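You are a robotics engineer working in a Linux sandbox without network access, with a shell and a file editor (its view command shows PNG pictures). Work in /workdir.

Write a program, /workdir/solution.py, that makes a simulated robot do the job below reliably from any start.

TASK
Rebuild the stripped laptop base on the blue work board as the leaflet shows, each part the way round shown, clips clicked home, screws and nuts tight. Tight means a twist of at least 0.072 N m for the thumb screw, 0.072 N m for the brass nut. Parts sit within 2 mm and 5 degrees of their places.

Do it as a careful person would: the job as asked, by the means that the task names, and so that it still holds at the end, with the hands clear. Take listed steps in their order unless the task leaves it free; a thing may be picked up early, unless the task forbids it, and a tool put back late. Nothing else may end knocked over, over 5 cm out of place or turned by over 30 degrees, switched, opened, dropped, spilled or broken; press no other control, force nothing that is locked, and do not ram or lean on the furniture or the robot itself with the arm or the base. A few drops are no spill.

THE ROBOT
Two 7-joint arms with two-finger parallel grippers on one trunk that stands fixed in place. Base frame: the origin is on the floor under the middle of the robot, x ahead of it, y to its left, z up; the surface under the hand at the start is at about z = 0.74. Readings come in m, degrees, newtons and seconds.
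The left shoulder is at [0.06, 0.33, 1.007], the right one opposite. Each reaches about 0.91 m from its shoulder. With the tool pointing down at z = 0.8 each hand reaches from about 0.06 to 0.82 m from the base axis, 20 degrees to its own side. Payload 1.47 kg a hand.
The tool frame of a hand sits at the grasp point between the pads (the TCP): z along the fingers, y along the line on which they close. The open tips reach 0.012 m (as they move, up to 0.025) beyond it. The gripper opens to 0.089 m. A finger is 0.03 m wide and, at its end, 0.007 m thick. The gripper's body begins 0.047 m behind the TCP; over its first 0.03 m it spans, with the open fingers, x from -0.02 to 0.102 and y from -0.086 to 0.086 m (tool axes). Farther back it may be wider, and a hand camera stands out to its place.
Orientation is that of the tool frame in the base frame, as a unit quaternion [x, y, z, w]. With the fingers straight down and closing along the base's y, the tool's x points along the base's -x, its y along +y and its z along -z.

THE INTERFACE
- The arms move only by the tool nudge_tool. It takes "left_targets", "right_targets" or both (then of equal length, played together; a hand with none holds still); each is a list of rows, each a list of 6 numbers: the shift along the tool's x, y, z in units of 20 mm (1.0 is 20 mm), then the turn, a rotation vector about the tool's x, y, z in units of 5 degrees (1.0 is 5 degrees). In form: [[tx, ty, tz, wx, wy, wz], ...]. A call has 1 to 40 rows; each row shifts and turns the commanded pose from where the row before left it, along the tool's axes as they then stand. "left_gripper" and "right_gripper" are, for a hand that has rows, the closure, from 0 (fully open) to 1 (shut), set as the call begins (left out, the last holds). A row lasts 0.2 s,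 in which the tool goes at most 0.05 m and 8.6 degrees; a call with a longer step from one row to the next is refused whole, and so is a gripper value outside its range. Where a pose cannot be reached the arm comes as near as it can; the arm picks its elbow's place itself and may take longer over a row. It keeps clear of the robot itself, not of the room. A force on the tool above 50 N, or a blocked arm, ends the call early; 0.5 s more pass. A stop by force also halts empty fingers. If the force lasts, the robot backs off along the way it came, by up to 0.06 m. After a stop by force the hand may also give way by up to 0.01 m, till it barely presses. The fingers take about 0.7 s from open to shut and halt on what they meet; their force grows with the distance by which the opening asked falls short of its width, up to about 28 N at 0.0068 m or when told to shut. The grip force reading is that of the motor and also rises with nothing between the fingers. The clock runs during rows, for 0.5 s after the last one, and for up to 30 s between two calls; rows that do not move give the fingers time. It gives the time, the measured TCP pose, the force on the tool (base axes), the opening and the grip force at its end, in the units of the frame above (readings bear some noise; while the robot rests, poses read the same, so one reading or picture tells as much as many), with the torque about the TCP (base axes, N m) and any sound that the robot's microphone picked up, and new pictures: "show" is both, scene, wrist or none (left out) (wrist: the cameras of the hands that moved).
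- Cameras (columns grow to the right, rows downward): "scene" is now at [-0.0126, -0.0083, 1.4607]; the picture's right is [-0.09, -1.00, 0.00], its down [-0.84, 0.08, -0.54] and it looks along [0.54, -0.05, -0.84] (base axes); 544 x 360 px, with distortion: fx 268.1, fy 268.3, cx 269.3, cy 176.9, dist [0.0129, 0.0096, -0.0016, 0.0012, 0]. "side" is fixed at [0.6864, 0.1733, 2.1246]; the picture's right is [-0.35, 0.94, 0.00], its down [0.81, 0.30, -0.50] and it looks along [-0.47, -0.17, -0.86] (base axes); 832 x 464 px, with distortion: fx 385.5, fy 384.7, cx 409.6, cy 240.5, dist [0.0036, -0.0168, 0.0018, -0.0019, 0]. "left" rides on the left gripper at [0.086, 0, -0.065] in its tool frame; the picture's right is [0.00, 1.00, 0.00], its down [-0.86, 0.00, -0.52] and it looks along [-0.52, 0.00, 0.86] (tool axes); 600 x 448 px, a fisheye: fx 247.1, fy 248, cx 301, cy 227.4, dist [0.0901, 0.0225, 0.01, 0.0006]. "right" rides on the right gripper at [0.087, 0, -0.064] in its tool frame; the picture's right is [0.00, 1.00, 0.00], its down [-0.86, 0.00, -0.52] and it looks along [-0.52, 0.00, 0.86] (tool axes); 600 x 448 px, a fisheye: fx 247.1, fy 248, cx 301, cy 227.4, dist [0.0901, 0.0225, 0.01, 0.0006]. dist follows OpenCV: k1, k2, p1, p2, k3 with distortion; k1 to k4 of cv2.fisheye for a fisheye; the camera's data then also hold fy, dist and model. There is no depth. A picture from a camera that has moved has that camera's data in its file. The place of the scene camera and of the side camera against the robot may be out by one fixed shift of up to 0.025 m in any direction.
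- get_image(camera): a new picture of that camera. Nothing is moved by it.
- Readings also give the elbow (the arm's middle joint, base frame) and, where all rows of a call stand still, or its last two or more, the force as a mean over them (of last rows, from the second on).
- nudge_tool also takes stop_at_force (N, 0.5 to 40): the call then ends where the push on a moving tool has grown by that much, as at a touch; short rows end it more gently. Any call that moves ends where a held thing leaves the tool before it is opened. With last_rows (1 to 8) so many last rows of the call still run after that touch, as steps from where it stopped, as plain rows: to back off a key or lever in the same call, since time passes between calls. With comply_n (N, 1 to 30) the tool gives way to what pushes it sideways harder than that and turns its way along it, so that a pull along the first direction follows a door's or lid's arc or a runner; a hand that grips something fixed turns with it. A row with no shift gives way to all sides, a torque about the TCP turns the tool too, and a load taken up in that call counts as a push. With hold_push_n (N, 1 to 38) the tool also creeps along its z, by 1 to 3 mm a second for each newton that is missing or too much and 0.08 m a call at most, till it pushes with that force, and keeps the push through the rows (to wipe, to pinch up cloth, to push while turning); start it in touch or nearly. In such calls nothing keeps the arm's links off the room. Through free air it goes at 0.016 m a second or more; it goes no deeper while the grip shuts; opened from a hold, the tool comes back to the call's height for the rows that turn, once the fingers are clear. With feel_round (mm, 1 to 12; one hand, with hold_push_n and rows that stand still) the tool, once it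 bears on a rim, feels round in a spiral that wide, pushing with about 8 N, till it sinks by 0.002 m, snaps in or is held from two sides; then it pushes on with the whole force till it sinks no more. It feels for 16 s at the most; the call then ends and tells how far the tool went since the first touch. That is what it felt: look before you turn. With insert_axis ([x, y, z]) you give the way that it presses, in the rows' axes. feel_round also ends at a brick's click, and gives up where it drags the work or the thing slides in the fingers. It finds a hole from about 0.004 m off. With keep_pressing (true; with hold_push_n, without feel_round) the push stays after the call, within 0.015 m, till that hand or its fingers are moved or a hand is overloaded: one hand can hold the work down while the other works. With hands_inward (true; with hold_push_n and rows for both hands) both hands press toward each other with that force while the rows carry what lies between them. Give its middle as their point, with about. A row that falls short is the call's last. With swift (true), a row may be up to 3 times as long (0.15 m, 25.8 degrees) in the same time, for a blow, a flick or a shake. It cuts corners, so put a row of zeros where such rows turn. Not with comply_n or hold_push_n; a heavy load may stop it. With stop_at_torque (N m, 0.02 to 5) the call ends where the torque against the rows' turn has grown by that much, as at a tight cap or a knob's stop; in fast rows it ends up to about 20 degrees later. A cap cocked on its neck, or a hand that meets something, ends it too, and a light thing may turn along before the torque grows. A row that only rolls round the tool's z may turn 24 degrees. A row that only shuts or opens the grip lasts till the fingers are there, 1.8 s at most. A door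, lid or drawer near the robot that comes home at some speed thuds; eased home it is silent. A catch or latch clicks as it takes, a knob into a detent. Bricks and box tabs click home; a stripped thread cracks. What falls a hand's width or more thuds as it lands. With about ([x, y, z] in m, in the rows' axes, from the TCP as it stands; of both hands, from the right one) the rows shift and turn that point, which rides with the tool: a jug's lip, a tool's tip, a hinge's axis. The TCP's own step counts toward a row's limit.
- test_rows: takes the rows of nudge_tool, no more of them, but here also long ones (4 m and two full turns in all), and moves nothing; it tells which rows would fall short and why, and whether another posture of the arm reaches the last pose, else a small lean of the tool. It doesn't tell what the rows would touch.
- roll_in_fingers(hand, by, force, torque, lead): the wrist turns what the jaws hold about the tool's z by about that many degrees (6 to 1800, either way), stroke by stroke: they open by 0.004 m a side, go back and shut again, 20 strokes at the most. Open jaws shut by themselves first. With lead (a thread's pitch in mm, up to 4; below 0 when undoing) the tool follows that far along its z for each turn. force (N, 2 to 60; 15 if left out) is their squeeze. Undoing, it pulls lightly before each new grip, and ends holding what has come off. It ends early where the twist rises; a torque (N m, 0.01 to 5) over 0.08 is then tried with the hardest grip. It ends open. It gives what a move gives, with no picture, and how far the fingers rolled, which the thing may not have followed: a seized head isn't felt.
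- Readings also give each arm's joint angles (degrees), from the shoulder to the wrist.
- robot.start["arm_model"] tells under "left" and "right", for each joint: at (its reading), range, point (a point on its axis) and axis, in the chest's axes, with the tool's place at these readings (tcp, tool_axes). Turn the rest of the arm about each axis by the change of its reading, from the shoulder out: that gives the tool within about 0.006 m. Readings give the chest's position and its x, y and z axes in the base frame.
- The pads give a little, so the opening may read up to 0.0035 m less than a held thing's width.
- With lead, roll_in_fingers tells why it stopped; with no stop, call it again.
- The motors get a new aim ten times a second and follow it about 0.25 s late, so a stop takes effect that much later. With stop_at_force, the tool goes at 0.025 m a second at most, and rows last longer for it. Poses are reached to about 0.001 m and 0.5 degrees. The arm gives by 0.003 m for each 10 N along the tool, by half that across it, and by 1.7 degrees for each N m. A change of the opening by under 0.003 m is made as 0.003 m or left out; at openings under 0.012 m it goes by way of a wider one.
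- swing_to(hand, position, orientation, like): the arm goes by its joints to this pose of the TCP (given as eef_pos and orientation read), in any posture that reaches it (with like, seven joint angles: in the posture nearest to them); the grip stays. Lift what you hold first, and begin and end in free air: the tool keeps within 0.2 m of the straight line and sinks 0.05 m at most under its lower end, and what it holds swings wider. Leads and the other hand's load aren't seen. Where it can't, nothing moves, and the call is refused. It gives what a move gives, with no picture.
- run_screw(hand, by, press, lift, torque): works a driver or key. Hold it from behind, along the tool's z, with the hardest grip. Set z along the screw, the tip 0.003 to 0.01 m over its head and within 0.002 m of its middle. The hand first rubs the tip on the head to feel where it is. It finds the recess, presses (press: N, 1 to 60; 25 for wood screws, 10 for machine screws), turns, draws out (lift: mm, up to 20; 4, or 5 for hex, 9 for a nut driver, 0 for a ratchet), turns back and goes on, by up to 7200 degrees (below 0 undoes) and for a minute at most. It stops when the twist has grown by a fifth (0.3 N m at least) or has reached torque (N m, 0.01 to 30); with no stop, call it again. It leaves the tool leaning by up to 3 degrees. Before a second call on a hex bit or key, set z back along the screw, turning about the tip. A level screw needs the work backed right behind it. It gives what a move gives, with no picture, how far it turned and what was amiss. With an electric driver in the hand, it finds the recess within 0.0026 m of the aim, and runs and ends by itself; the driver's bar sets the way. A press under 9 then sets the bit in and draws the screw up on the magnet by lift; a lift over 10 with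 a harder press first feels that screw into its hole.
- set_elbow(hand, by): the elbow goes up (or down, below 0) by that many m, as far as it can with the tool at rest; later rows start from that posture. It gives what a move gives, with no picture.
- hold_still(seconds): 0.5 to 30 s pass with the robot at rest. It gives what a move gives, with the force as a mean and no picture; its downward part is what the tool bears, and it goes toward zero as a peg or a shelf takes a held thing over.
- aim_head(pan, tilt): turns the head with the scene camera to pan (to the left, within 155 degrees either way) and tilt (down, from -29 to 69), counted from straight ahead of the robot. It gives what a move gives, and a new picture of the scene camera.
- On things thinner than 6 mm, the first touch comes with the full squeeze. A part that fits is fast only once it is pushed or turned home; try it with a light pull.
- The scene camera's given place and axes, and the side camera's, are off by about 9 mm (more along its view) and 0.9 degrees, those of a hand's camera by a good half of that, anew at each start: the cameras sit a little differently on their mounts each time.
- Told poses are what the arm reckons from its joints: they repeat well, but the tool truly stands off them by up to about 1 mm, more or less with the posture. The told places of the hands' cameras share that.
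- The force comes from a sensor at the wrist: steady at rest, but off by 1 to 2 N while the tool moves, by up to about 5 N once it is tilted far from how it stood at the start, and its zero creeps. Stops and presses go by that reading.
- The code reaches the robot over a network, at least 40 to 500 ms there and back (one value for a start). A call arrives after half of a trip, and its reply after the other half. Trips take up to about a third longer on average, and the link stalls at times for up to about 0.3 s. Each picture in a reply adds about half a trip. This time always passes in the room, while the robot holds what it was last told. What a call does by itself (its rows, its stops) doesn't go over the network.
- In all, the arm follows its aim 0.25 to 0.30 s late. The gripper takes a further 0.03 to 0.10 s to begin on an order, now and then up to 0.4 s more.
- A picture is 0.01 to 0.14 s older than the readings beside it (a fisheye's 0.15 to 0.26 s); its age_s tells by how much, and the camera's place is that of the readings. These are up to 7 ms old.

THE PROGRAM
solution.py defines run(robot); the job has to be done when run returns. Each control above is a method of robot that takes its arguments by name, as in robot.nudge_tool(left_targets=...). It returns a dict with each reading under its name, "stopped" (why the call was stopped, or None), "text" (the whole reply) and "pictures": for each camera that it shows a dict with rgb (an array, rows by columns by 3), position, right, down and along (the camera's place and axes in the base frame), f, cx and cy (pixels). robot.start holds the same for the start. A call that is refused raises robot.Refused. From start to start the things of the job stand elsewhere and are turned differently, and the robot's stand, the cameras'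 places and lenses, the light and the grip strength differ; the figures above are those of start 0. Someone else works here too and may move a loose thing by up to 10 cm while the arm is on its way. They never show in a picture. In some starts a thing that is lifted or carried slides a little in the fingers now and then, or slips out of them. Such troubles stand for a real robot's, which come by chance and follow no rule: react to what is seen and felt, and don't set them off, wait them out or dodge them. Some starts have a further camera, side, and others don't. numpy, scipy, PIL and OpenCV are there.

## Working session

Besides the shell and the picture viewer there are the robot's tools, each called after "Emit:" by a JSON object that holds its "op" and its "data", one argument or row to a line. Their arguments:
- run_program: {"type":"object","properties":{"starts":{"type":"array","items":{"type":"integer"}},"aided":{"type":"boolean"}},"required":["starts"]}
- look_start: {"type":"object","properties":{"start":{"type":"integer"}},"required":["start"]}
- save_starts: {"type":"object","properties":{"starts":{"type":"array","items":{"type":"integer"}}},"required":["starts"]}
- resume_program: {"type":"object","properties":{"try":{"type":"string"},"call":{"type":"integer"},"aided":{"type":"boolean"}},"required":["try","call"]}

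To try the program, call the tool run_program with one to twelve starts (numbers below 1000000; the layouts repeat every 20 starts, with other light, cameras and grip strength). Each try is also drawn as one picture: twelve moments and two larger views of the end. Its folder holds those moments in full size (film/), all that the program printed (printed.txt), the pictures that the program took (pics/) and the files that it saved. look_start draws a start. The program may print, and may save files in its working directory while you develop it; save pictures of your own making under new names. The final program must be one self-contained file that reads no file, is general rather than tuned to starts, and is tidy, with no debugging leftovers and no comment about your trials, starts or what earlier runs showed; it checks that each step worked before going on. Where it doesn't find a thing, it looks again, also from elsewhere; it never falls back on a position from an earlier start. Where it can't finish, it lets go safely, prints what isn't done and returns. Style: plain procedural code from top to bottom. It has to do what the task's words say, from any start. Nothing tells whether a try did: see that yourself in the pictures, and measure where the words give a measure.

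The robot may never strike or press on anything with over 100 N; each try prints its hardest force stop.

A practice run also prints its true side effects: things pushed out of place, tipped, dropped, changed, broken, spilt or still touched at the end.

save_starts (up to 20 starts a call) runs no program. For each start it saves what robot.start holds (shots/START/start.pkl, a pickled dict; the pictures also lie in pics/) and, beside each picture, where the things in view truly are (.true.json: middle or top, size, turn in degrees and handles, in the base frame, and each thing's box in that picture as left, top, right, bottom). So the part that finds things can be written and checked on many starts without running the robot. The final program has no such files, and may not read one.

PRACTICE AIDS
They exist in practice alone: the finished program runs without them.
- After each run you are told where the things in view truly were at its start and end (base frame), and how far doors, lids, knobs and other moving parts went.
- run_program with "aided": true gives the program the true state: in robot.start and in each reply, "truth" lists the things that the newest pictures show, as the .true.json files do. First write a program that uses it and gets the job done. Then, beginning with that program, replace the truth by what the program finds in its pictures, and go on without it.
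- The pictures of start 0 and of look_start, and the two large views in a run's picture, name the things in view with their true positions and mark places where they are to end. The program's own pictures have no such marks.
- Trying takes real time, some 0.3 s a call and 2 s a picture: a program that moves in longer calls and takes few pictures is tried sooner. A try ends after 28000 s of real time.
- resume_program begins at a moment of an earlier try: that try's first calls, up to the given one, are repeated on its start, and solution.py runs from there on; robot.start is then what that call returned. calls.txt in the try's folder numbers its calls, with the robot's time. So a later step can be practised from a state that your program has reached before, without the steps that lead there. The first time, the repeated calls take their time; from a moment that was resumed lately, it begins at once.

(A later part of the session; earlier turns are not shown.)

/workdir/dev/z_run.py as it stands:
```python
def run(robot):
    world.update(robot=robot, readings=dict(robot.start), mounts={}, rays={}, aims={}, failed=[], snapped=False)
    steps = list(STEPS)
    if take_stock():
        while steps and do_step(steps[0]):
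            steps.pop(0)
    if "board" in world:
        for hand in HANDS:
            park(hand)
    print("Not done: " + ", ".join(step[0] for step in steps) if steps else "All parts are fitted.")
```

```bash
cd /workdir/dev; for s in 122 136 133; do echo "== $s"; grep -E " set |stroke |rolled |CHECK screw|pulled|FAST|DROPPED|LOST|STEP" ../runs/014_start$s/log.txt | grep -v '!!' | awk '/STEP 9/{p=1} p' | sed -E 's/ +/ /g; s/\[ /[/g; s/ \]/]/g; s/stopped in row.*tool got/T/' | cut -c1-125 | head -42; done; grep " set " ../runs/014_start120/log.txt | sed -E 's/ +/ /g; s/stopped in row.*tool got/T/' | cut -c1-150
```

```text
== 122
 259 p103 539.0 STEP 9 screw
 291 p111 601.4 pulled [[0.03 0.39 -0.5] r[0.1 0. -105.]] [0.1 0.7 -5.]
 296 p111 610.3 set T 0.05 7.00 [0.4 0.1 -1.] [50.8 44. -35.4 92.3 30.1 53.4 101.8]
 298 p111 617.7 stroke 50.30 [0.1 -0.18 0.4] 12.40 [-0.1 -0.2 -1.2] [-0.01 0.13 0.01]
 300 p111 625.5 stroke 49.89 [-0.1 -0.28 0.1] 12.40 [-0.6 0. -1.1] [-0.03 0.1 -0.01]
 302 p111 633.3 stroke 50.21 [-0.1 -0.28 0.4] 12.00 [0. -0.1 -1.1] [-0.02 0.15 -0.01]
 304 p111 641.2 stroke 50.17 [0. 0.22 0.1] 12.40 [0.4 -0.1 -1.2] [-0.01 0.13 0.]
 306 p111 649.9 stroke 50.21 [0.1 -0.18 1.5] 10.40 [0.1 0.2 1.3] [-0.03 0.12 0.02]
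 308 p111 660.4 rolled 1299.21 [0. -0.28 0.4] 18.40 [0.7 0.3 -1.1] [41.9 40.2 -23.7 93.1 19.6 50.6 88.]
 310 p111 666.6 stroke 174.72 [0.5 0.82 2.1] 8.80 [0.8 0.8 1.7] [0. 0.07 0.01]
 312 p111 671.3 rolled 1434.49 [0.1 -0.48 1.8] 0.00 [0.7 0.2 -1.1] [30. 37.9 -8.8 93.4 7. 49.2 25.8]
 314 p111 678.2 stroke 49.86 [-0.1 -0.98 1.] 10.40 [-0.7 -0.9 1.5] [-0.05 0.13 0.02]
 316 p111 683.1 rolled 1694.63 [0.1 0.42 1.3] 0.00 [0.5 0.3 -0.6] [21.4 37.8 1.7 93.2 -1.4 49.3 -19.4]
 318 p111 687.4 stroke 309.92 [0.7 1.02 2.] 10.00 [0.9 0.4 -0.1] [-0.05 0.11 0.01]
 320 p111 692.7 rolled 1694.71 [-0.4 0.42 1.4] 0.00 [0.8 0.2 -1.1] [27.9 37.6 -6.3 93.8 5.3 48.7 26.8]
 322 p111 699.7 stroke 49.88 [0.7 -1.58 1.5] 9.60 [-1.5 -1.5 3.3] [-0.04 0.16 0.02]
 324 p111 705.7 rolled 1954.83 [0.2 0.12 1.1] 0.00 [0.4 0.4 -1.] [19.1 37.9 4.5 93. -3.8 49.5 -17.8]
 326 p111 709.5 stroke 309.84 [0.8 0.72 1.5] 10.00 [1. 1.3 1.5] [-0.06 0.08 0.02]
 328 p111 714.8 rolled 1954.99 [-0.1 -0.28 1.1] 0.00 [0.3 0.2 -0.6] [26.1 37.8 -4.1 93.3 3.1 49.2 28.2]
 330 p111 719.2 stroke 299.43 [0.3 0.52 1.6] 8.80 [1.9 0.3 1.] [-0.05 0.06 0.01]
 332 p111 723.5 rolled 1965.56 [0.2 0.22 1.] 0.00 [0.3 0.2 -0.6] [17.3 37.9 6.6 93.3 -5.3 49.1 -16.7]
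 334 p111 727.4 stroke 310.18 [0.4 0.42 1.4] 9.60 [0.2 0.5 -0.4] [-0.04 0.1 0.01]
 336 p111 732.8 rolled 1965.38 [0.2 -0.28 1.1] 0.00 [0.3 0.3 -1.2] [24.7 37.8 -2.4 93.2 1.9 49.2 29.]
 338 p111 739.6 stroke 49.69 [-0.1 -0.88 0.6] 10.80 [-0.8 -1. 1.6] [-0.09 0.12 0.02]
 340 p111 744.8 stroke 309.99 [-0.3 -0.18 1.2] 10.40 [0.5 1. -1.2] [-0.08 0.08 0.]
 342 p111 749.8 rolled 2225.70 [0.5 0.12 1.2] 0.00 [0. 0.4 -1.] [15.4 38.1 8.9 93.3 -7. 49.2 -15.8]
 344 p111 753.6 stroke 309.69 [-0.5 0.32 1.] 10.00 [0.4 0.4 -1.] [-0.08 0.1 0.]
 346 p111 759.0 rolled 2226.01 [0.2 -0.38 1.2] 0.00 [0.6 0.3 -1.1] [23.2 37.6 -0.6 93.6 0.6 48.8 29.5]
== 136
 64 p029 153.0 STEP 9 screw
 111 p040 248.8 pulled [[1.06 0.35 -0.11] r[0.1 0.4 -90.4]] [1.2 2.4 -3.7]
 116 p040 258.5 set None -0.98 6.99 [0. -0.2 -0.2] [50.3 42.4 -39. 97.3 32.6 52.2 99.9]
 118 p040 266.1 stroke 49.80 [0.17 0.13 -0.08] 12.50 [-1.2 0.4 -0.3] [-0.03 -0.09 0.02]
 120 p040 274.3 stroke 50.04 [-0.03 0.23 -0.08] 12.50 [-0.4 0.2 0.1] [0.01 -0.04 0.]
 122 p040 282.3 stroke 49.76 [-0.13 0.43 -0.08] 11.90 [-0.7 0.4 0.] [0.02 -0.02 0.]
 124 p040 290.6 stroke 49.62 [-0.33 0.13 -0.18] 12.50 [-0.4 0.5 -0.3] [-0.04 -0.03 0.01]
 126 p040 299.2 stroke 49.75 [0.67 -0.87 2.72] 9.20 [-0.3 -0.3 0.9] [0.02 -0.11 0.01]
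 128 p040 304.6 rolled 1301.03 [0.17 0.13 1.92] 0.00 [0.1 0. 1.2] [28.9 35.1 -12.4 98.6 9.2 47.3 -25.9]
 130 p040 311.4 stroke 50.03 [0.47 0.43 0.12] 11.60 [-1.2 -1.1 -0.2] [0.14 0. 0.]
 132 p040 319.4 stroke 49.83 [0.17 -0.17 1.12] 10.60 [-1.3 -0.2 2.8] [-0.02 -0.06 0.01]
 134 p040 324.5 rolled 1821.17 [0.37 -0.37 1.32] 0.00 [-0.8 -0.1 0.1] [35.6 36.3 -20.6 98.5 16.5 48.1 19.5]
 136 p040 329.1 stroke 310.19 [0.87 0.93 1.72] 9.60 [0.2 0.5 2.3] [-0.04 -0.15 0.02]
 138 p040 334.3 rolled 1820.98 [0.07 -0.47 1.12] 0.00 [-0.4 0.1 0.1] [25.7 34.8 -8.8 98.7 7.1 47.1 -24.4]
 140 p040 340.7 stroke 49.39 [0.47 0.13 0.92] 9.20 [-0.5 1.4 1.8] [-0.04 -0.05 0.01]
 142 p040 345.9 rolled 2081.59 [-0.03 -0.17 1.12] 0.00 [-0.6 0.3 -0.1] [33. 35.7 -17.2 98.8 12.9 47.4 22.1]
 144 p040 353.3 stroke 49.78 [0.37 0.43 0.62] 10.90 [-0.3 -0.2 2.3] [0.08 -0.03 0.01]
 146 p040 359.6 stroke 282.29 [-0.23 0.43 1.02] 9.60 [-0.3 0.2 -0.2] [-0.04 -0.05 0.02]
 148 p040 364.6 rolled 2369.53 [0.17 0.13 0.92] 0.00 [-0.6 0.2 0.] [23.1 34.6 -5.7 98.8 4.5 46.8 -23.1]
 150 p040 369.9 stroke 254.83 [-0.03 -0.07 1.12] 10.60 [-0.1 0.3 -0.2] [-0.05 -0.02 0.01]
 152 p040 375.3 rolled 2424.70 [0.37 -0.07 1.02] 0.00 [-0.7 -0.2 -0.1] [30.2 35.3 -14.1 98.7 11.7 47.2 22.3]
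 154 p040 380.1 stroke 299.38 [0.87 0.13 1.62] 9.60 [0.6 -0.7 1.8] [0.08 -0.06 0.01]
 156 p040 385.4 rolled 2435.32 [-0.73 -0.57 0.92] 0.00 [-0.4 0.1 -0.7] [21. 34.4 -3.4 98.9 2.7 46.8 -21.8]
 158 p040 390.4 stroke 253.44 [0.67 0.23 1.32] 9.60 [-0.9 0.3 0.2] [0.01 -0.04 0.01]
 160 p040 395.8 rolled 2491.87 [0.27 -0.67 0.92] 0.00 [-0.3 0.1 -0.2] [26.8 34.9 -10.1 98.8 8.2 47. 24.9]
 162 p040 401.1 stroke 273.85 [0.97 0.23 1.42] 10.60 [0.1 0. 1.9] [0.07 -0.1 0.01]
 164 p040 406.1 rolled 2528.03 [-0.23 0.23 0.92] 0.00 [-0.2 -0.4 0.1] [16.9 34.5 1.5 98.8 -1.3 46.9 -19.1]
 166 p040 412.5 stroke 49.94 [-0.23 -1.57 1.02] 9.90 [-1. -0.7 0.7] [-0.01 -0.02 0.02]
 168 p040 417.7 rolled 2788.08 [-0.53 -0.67 0.82] 0.00 [0. -0.2 0.3] [24.5 34.6 -7.4 98.9 5.7 46.8 26.4]
 195 p048 460.7 CHECK screw [[-0.93 0.06 2.94] r[-2.9 3.3 -26.7]] 0.46 3.61 TRUE [29. -66. 11.] yaw -165.0 tilt 0
 197 p048 466.3 set T 0.71 7.02 [0.3 0.2 0.5] [4.2 35.8 16.3 98.6 -12.7 47.4 -102.8]
 199 p048 471.7 stroke 49.69 [-0.16 0.06 0.4] 10.60 [0. 0.1 0.3] [-0.02 -0.01 0.01]
 201 p048 479.4 stroke 49.85 [-0.06 0.06 0.2] 10.60 [-1.1 0.5 0.9] [-0.02 0.02 0.]
 203 p048 487.2 stroke 49.67 [-0.16 0.26 0.4] 9.90 [-0.3 0.6 0.] [-0.07 -0.03 0.01]
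 205 p048 493.1 rolled 780.79 [-0.36 -0.04 0.3] 0.00 [-0.1 0.4 0.7] [18.4 34.4 -0.3 99. 0.3 46.6 -20.2]
 207 p048 499.7 stroke 49.67 [0.04 0.36 0.3] 10.60 [-2.4 -1.4 2.1] [0.08 0.08 0.02]
 209 p048 507.4 stroke 49.87 [0.44 0.06 0.2] 10.60 [-0.7 -0.1 0.9] [-0.01 0.04 0.01]
 211 p048 512.6 rolled 1301.26 [0.44 0.16 0.5] 0.00 [-0.1 0.4 -0.2] [25.2 34.9 -8.4 98.5 6.9 47.1 25.5]
 213 p048 519.4 stroke 49.83 [-0.66 -1.64 0.1] 10.60 [-3.2 -0.6 3.4] [-0.09 0.05 0.02]
 215 p048 527.6 stroke 49.95 [-0.76 -1.24 0.2] 10.90 [-1.5 -0.8 2.4] [-0.02 0.07 0.02]
 217 p048 533.5 rolled 1821.47 [-0.56 -0.24 0.3] 0.00 [-0.1 -0.1 0.5] [16.9 34.4 1.6 98.9 -1.8 46.8 -18.8]
 219 p048 540.8 stroke 49.84 [0.34 0.26 0.6] 9.90 [0. 0.3 0.3] [-0.07 0.02 0.]
== 133
 64 p029 127.2 STEP 9 screw
 76 p032 147.6 DROPPED screw [-7.84 260.37 64.25]
 76 p032 147.6 LOST screw [[440.03 185.59 793.32] r[-22.9 88.1 24.8]] 24.00
 89 p036 165.1 DROPPED screw [-20.64 222.7 64.45]
 89 p036 165.1 LOST screw [[427.7 145.34 793.82] r[-12.1 89.9 14.3]] 24.00
 110 p044 193.5 DROPPED screw [-75.71 234.86 64.97]
 110 p044 193.5 LOST screw [[362.85 166.47 793.62] r[120.7 11.4 -120.6]] 27.10
 234 p070 446.2 pulled [[0.16 0.05 0.3] r[0.2 0. -90.]] [1.6 -2.4 -4.]
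 239 p070 454.1 set T 1.20 7.08 [0.1 0. 0.3] [19.2 50.7 41.8 84.5 -36.9 59.2 -99.7]
 241 p070 461.0 stroke 49.76 [0.76 0.13 0.] 12.50 [0. 1.9 -0.5] [0.04 -0.02 0.01]
 243 p070 468.2 stroke 49.89 [0.76 -0.17 -0.5] 12.50 [0.1 1.5 -0.2] [-0.04 -0.06 0.]
 245 p070 475.6 stroke 49.92 [0.26 -0.07 -0.3] 12.00 [-0.3 0.8 -0.4] [0. 0.01 0.]
 247 p070 480.8 stroke 283.50 [0.66 -1.27 2.4] 10.30 [0.1 -1.1 2.4] [0.02 -0.05 0.01]
 249 p070 490.2 rolled 806.92 [0.36 -0.27 -0.2] 18.70 [0.1 0. -0.4] [23.3 47.8 35. 85.4 -30.4 56.6 -82.8]
 251 p070 495.4 stroke 288.53 [1.06 -0.17 2.4] 10.10 [0.5 0. 0.5] [-0.04 0.06 0.01]
 253 p070 505.9 rolled 828.39 [0.16 -0.07 -0.8] 19.20 [0. 0.2 -0.6] [19.8 50. 40.6 85. -35.9 58.4 -129.9]
 255 p070 513.3 stroke 49.62 [-1.54 -0.57 0.6] 10.80 [-1.7 3. 2.9] [-0.02 0.09 0.03]
 257 p070 518.0 stroke 310.14 [-0.14 -0.17 1.1] 10.30 [0.5 0.1 1.8] [-0.04 -0.02 0.01]
 259 p070 522.1 rolled 1088.63 [-0.34 0.13 1.3] 0.00 [0.6 -0.3 0.6] [41.8 41.7 9.7 86.9 -8.2 51.9 25.1]
 261 p070 528.3 stroke 49.75 [0.96 0.13 1.] 9.60 [0.8 0. 1.7] [-0.07 -0.02 0.01]
 263 p070 532.9 rolled 1348.88 [0.06 0.73 1.1] 0.00 [0.2 0.6 0.4] [34.6 43.3 19.2 86.2 -16.2 53.4 -20.7]
 265 p070 539.5 stroke 49.69 [0.26 -0.07 -0.7] 11.50 [0.1 2. -0.1] [-0.08 -0.02 0.03]
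 267 p070 544.2 stroke 310.27 [0.96 -0.97 1.] 10.10 [1.4 0.6 2.2] [-0.04 0.05 0.01]
 269 p070 548.6 rolled 1608.92 [0.06 0.43 0.6] 0.00 [0.3 -0.1 0.2] [41.7 41.9 9.8 86.8 -8.3 52.1 24.7]
 271 p070 554.4 stroke 49.90 [-0.94 -0.27 0.6] 10.10 [-0.8 1.8 1.8] [-0.06 0.08 0.01]
 273 p070 576.1 rolled 1869.01 [-0.74 -0.07 -0.9] 12.70 [0.2 -0.1 0.2] [20.1 49.8 40.4 85.2 -36. 58.4 -130.8]
 275 p070 583.5 stroke 49.83 [-0.04 -0.07 0.4] 10.10 [0.5 0. 1.5] [0. -0.06 0.01]
 277 p070 588.5 rolled 2129.18 [-0.24 -0.17 0.4] 0.00 [-0.1 0.1 0.4] [42. 41.8 9.4 87. -7.8 51.6 24.6]
 279 p070 594.7 stroke 49.94 [-0.04 -0.07 0.2] 10.10 [0.1 -0.5 2.] [-0.01 -0.02 0.01]
 281 p070 599.4 rolled 2389.24 [0.06 0.03 0.4] 0.00 [-0.1 0.4 0.] [35. 43.4 18.9 86. -16.2 53.5 -20.5]
 283 p070 605.8 stroke 50.09 [-0.34 -0.27 0.2] 10.10 [-0.5 0.4 1.5] [-0.09 -0.02 0.01]
 285 p070 626.0 rolled 2649.15 [-0.24 -0.37 -1.] 12.70 [-0.2 0.5 0.2] [36.7 42.9 16.4 86.6 -13.8 52.4 -7.8]
 287 p070 629.8 rolled 2649.15 [-0.04 0.33 0.1] 0.00 [-0.5 0.1 0.4] [34.7 43.2 19.1 86.5 -16.2 53. -20.8]
 357 p088 799.1 STEP 8 screw
 160 p052 350.9 set T 1.05 7.02 [-0.4 -0.1 0.5] [ 22.7 55. 36.5 72.9 -33.3 62.4 -103.4]
```

```bash
cd /workdir/dev; ls -la; wc -l p*.py z_run.py core.py; ls ../runs
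```

```text
total 108472
drwxr-xr-x 3 agent agent     4096 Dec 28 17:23 .
drwxr-xr-x 7 agent agent     4096 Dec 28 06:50 ..
-rw-r--r-- 1 agent agent     4991 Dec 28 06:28 ba.py
-rw-r--r-- 1 agent agent    16101 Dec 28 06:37 ba_left.pkl
-rw-r--r-- 1 agent agent     8445 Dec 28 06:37 ba_right.pkl
-rw-r--r-- 1 agent agent     2895 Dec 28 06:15 base.py
-rw-r--r-- 1 agent agent      182 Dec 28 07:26 build.sh
-rw-r--r-- 1 agent agent 60536164 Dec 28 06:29 cal_005_start0.pkl
-rw-r--r-- 1 agent agent 47621812 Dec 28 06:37 cal_006_start0.pkl
-rw-r--r-- 1 agent agent   904302 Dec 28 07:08 col0.pkl
-rw-r--r-- 1 agent agent  1449845 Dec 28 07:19 col1.pkl
-rw-r--r-- 1 agent agent     3184 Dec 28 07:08 colstat.py
-rw-r--r-- 1 agent agent   101733 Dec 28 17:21 core.py
-rw-r--r-- 1 agent agent     1809 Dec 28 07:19 cs2.py
-rw-r--r-- 1 agent agent     4647 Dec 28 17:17 data.py
-rw-r--r-- 1 agent agent     7844 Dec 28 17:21 devhead.py
-rw-r--r-- 1 agent agent      406 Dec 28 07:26 e1.py
-rw-r--r-- 1 agent agent     1838 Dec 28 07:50 e2.py
-rw-r--r-- 1 agent agent     1156 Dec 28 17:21 e_run.py
-rw-r--r-- 1 agent agent      353 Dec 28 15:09 ed.py
-rw-r--r-- 1 agent agent     4069 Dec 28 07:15 found008_0.pkl
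-rw-r--r-- 1 agent agent     4069 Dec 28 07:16 found008_2.pkl
-rw-r--r-- 1 agent agent     4069 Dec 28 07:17 found008_3.pkl
-rw-r--r-- 1 agent agent     4069 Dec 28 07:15 found008_4.pkl
-rw-r--r-- 1 agent agent     4069 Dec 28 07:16 found008_5.pkl
-rw-r--r-- 1 agent agent     4069 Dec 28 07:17 found008_9.pkl
-rw-r--r-- 1 agent agent     1762 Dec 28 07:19 gt.py
-rw-r--r-- 1 agent agent     3726 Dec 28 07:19 gt008_0.pkl
-rw-r--r-- 1 agent agent     3726 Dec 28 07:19 gt008_2.pkl
-rw-r--r-- 1 agent agent     3726 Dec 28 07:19 gt008_3.pkl
-rw-r--r-- 1 agent agent     3726 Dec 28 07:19 gt008_4.pkl
-rw-r--r-- 1 agent agent     3726 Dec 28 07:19 gt008_5.pkl
-rw-r--r-- 1 agent agent     3726 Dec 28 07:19 gt008_9.pkl
-rw-r--r-- 1 agent agent      473 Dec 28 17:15 jj.py
-rw-r--r-- 1 agent agent      694 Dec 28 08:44 jt.py
-rw-r--r-- 1 agent agent      450 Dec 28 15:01 lg.sh
-rw-r--r-- 1 agent agent     1053 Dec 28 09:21 lint.py
-rw-r--r-- 1 agent agent     4047 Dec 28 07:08 mfit.py
-rw-r--r-- 1 agent agent      121 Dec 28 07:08 mk.sh
-rw-r--r-- 1 agent agent     1623 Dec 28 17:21 mkrun.py
-rw-r--r-- 1 agent agent     1404 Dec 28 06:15 mot.py
-rw-r--r-- 1 agent agent     4069 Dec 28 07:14 mounts008.pkl
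drwxr-xr-x 3 agent agent     4096 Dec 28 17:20 old
-rw-r--r-- 1 agent agent     2898 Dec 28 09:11 p1_geom.py
-rw-r--r-- 1 agent agent    11575 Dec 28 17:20 p2_models.py
-rw-r--r-- 1 agent agent     1633 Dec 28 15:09 p2b_colour.py
-rw-r--r-- 1 agent agent     1494 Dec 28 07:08 p2c_tones.py
-rw-r--r-- 1 agent agent     8689 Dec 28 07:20 p3_fit.py
-rw-r--r-- 1 agent agent     8700 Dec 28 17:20 p4_robot.py
-rw-r--r-- 1 agent agent    19543 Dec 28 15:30 p5_look.py
-rw-r--r-- 1 agent agent     1768 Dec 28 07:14 p6_calib.py
-rw-r--r-- 1 agent agent    11594 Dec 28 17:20 p7_plan.py
-rw-r--r-- 1 agent agent    10675 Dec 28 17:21 p8_about.py
-rw-r--r-- 1 agent agent    23164 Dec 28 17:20 p9_handle.py
-rw-r--r-- 1 agent agent      973 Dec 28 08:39 rep.py
-rw-r--r-- 1 agent agent    18780 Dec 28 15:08 sd.pkl
-rw-r--r-- 1 agent agent     1437 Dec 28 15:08 sd.py
-rw-r--r-- 1 agent agent    50526 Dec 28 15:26 sl.pkl
-rw-r--r-- 1 agent agent     1105 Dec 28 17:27 t.py
-rw-r--r-- 1 agent agent     2238 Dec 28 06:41 t1.py
-rw-r--r-- 1 agent agent     2040 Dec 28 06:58 t2.py
-rw-r--r-- 1 agent agent      973 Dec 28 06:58 t2h.py
-rw-r--r-- 1 agent agent      628 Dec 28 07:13 tc.py
-rw-r--r-- 1 agent agent      710 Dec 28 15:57 td.py
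-rw-r--r-- 1 agent agent     1791 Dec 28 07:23 tf.py
-rw-r--r-- 1 agent agent     1224 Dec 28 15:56 tk.py
-rw-r--r-- 1 agent agent     2006 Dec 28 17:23 ts.py
-rw-r--r-- 1 agent agent     1225 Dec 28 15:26 tsl.py
-rw-r--r-- 1 agent agent     1509 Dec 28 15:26 tsl2.py
-rw-r--r-- 1 agent agent     1151 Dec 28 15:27 tsl3.py
-rw-r--r-- 1 agent agent      757 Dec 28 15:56 tsl4.py
-rw-r--r-- 1 agent agent     3695 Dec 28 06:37 view.py
-rw-r--r-- 1 agent agent      418 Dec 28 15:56 z_run.py
    95 p1_geom.py
   210 p2_models.py
    33 p2b_colour.py
    31 p2c_tones.py
   152 p3_fit.py
   202 p4_robot.py
   351 p5_look.py
    33 p6_calib.py
   220 p7_plan.py
   220 p8_about.py
   453 p9_handle.py
    10 z_run.py
  2000 core.py
  4010 total
002_start3
003_start0
004_start0
005_start0
006_start0
007_start0
008_start0
008_start2
008_start3
008_start4
008_start5
008_start9
009_start0
009_start1
009_start10
009_start13
009_start16
009_start19
009_start3
009_start6
010_start2
010_start3
010_start4
010_start5
010_start6
010_start7
010_start8
011_start0
011_start1
011_start10
011_start13
011_start16
011_start19
011_start2
011_start3
011_start4
011_start6
011_start9
012_start0
012_start12
012_start13
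012_start2
012_start4
012_start9
013_start100
013_start101
013_start102
013_start103
013_start104
013_start105
013_start108
013_start109
013_start112
013_start113
013_start114
013_start115
014_start120
014_start122
014_start123
014_start124
014_start125
014_start128
014_start129
014_start132
014_start133
014_start134
014_start135
014_start136
```

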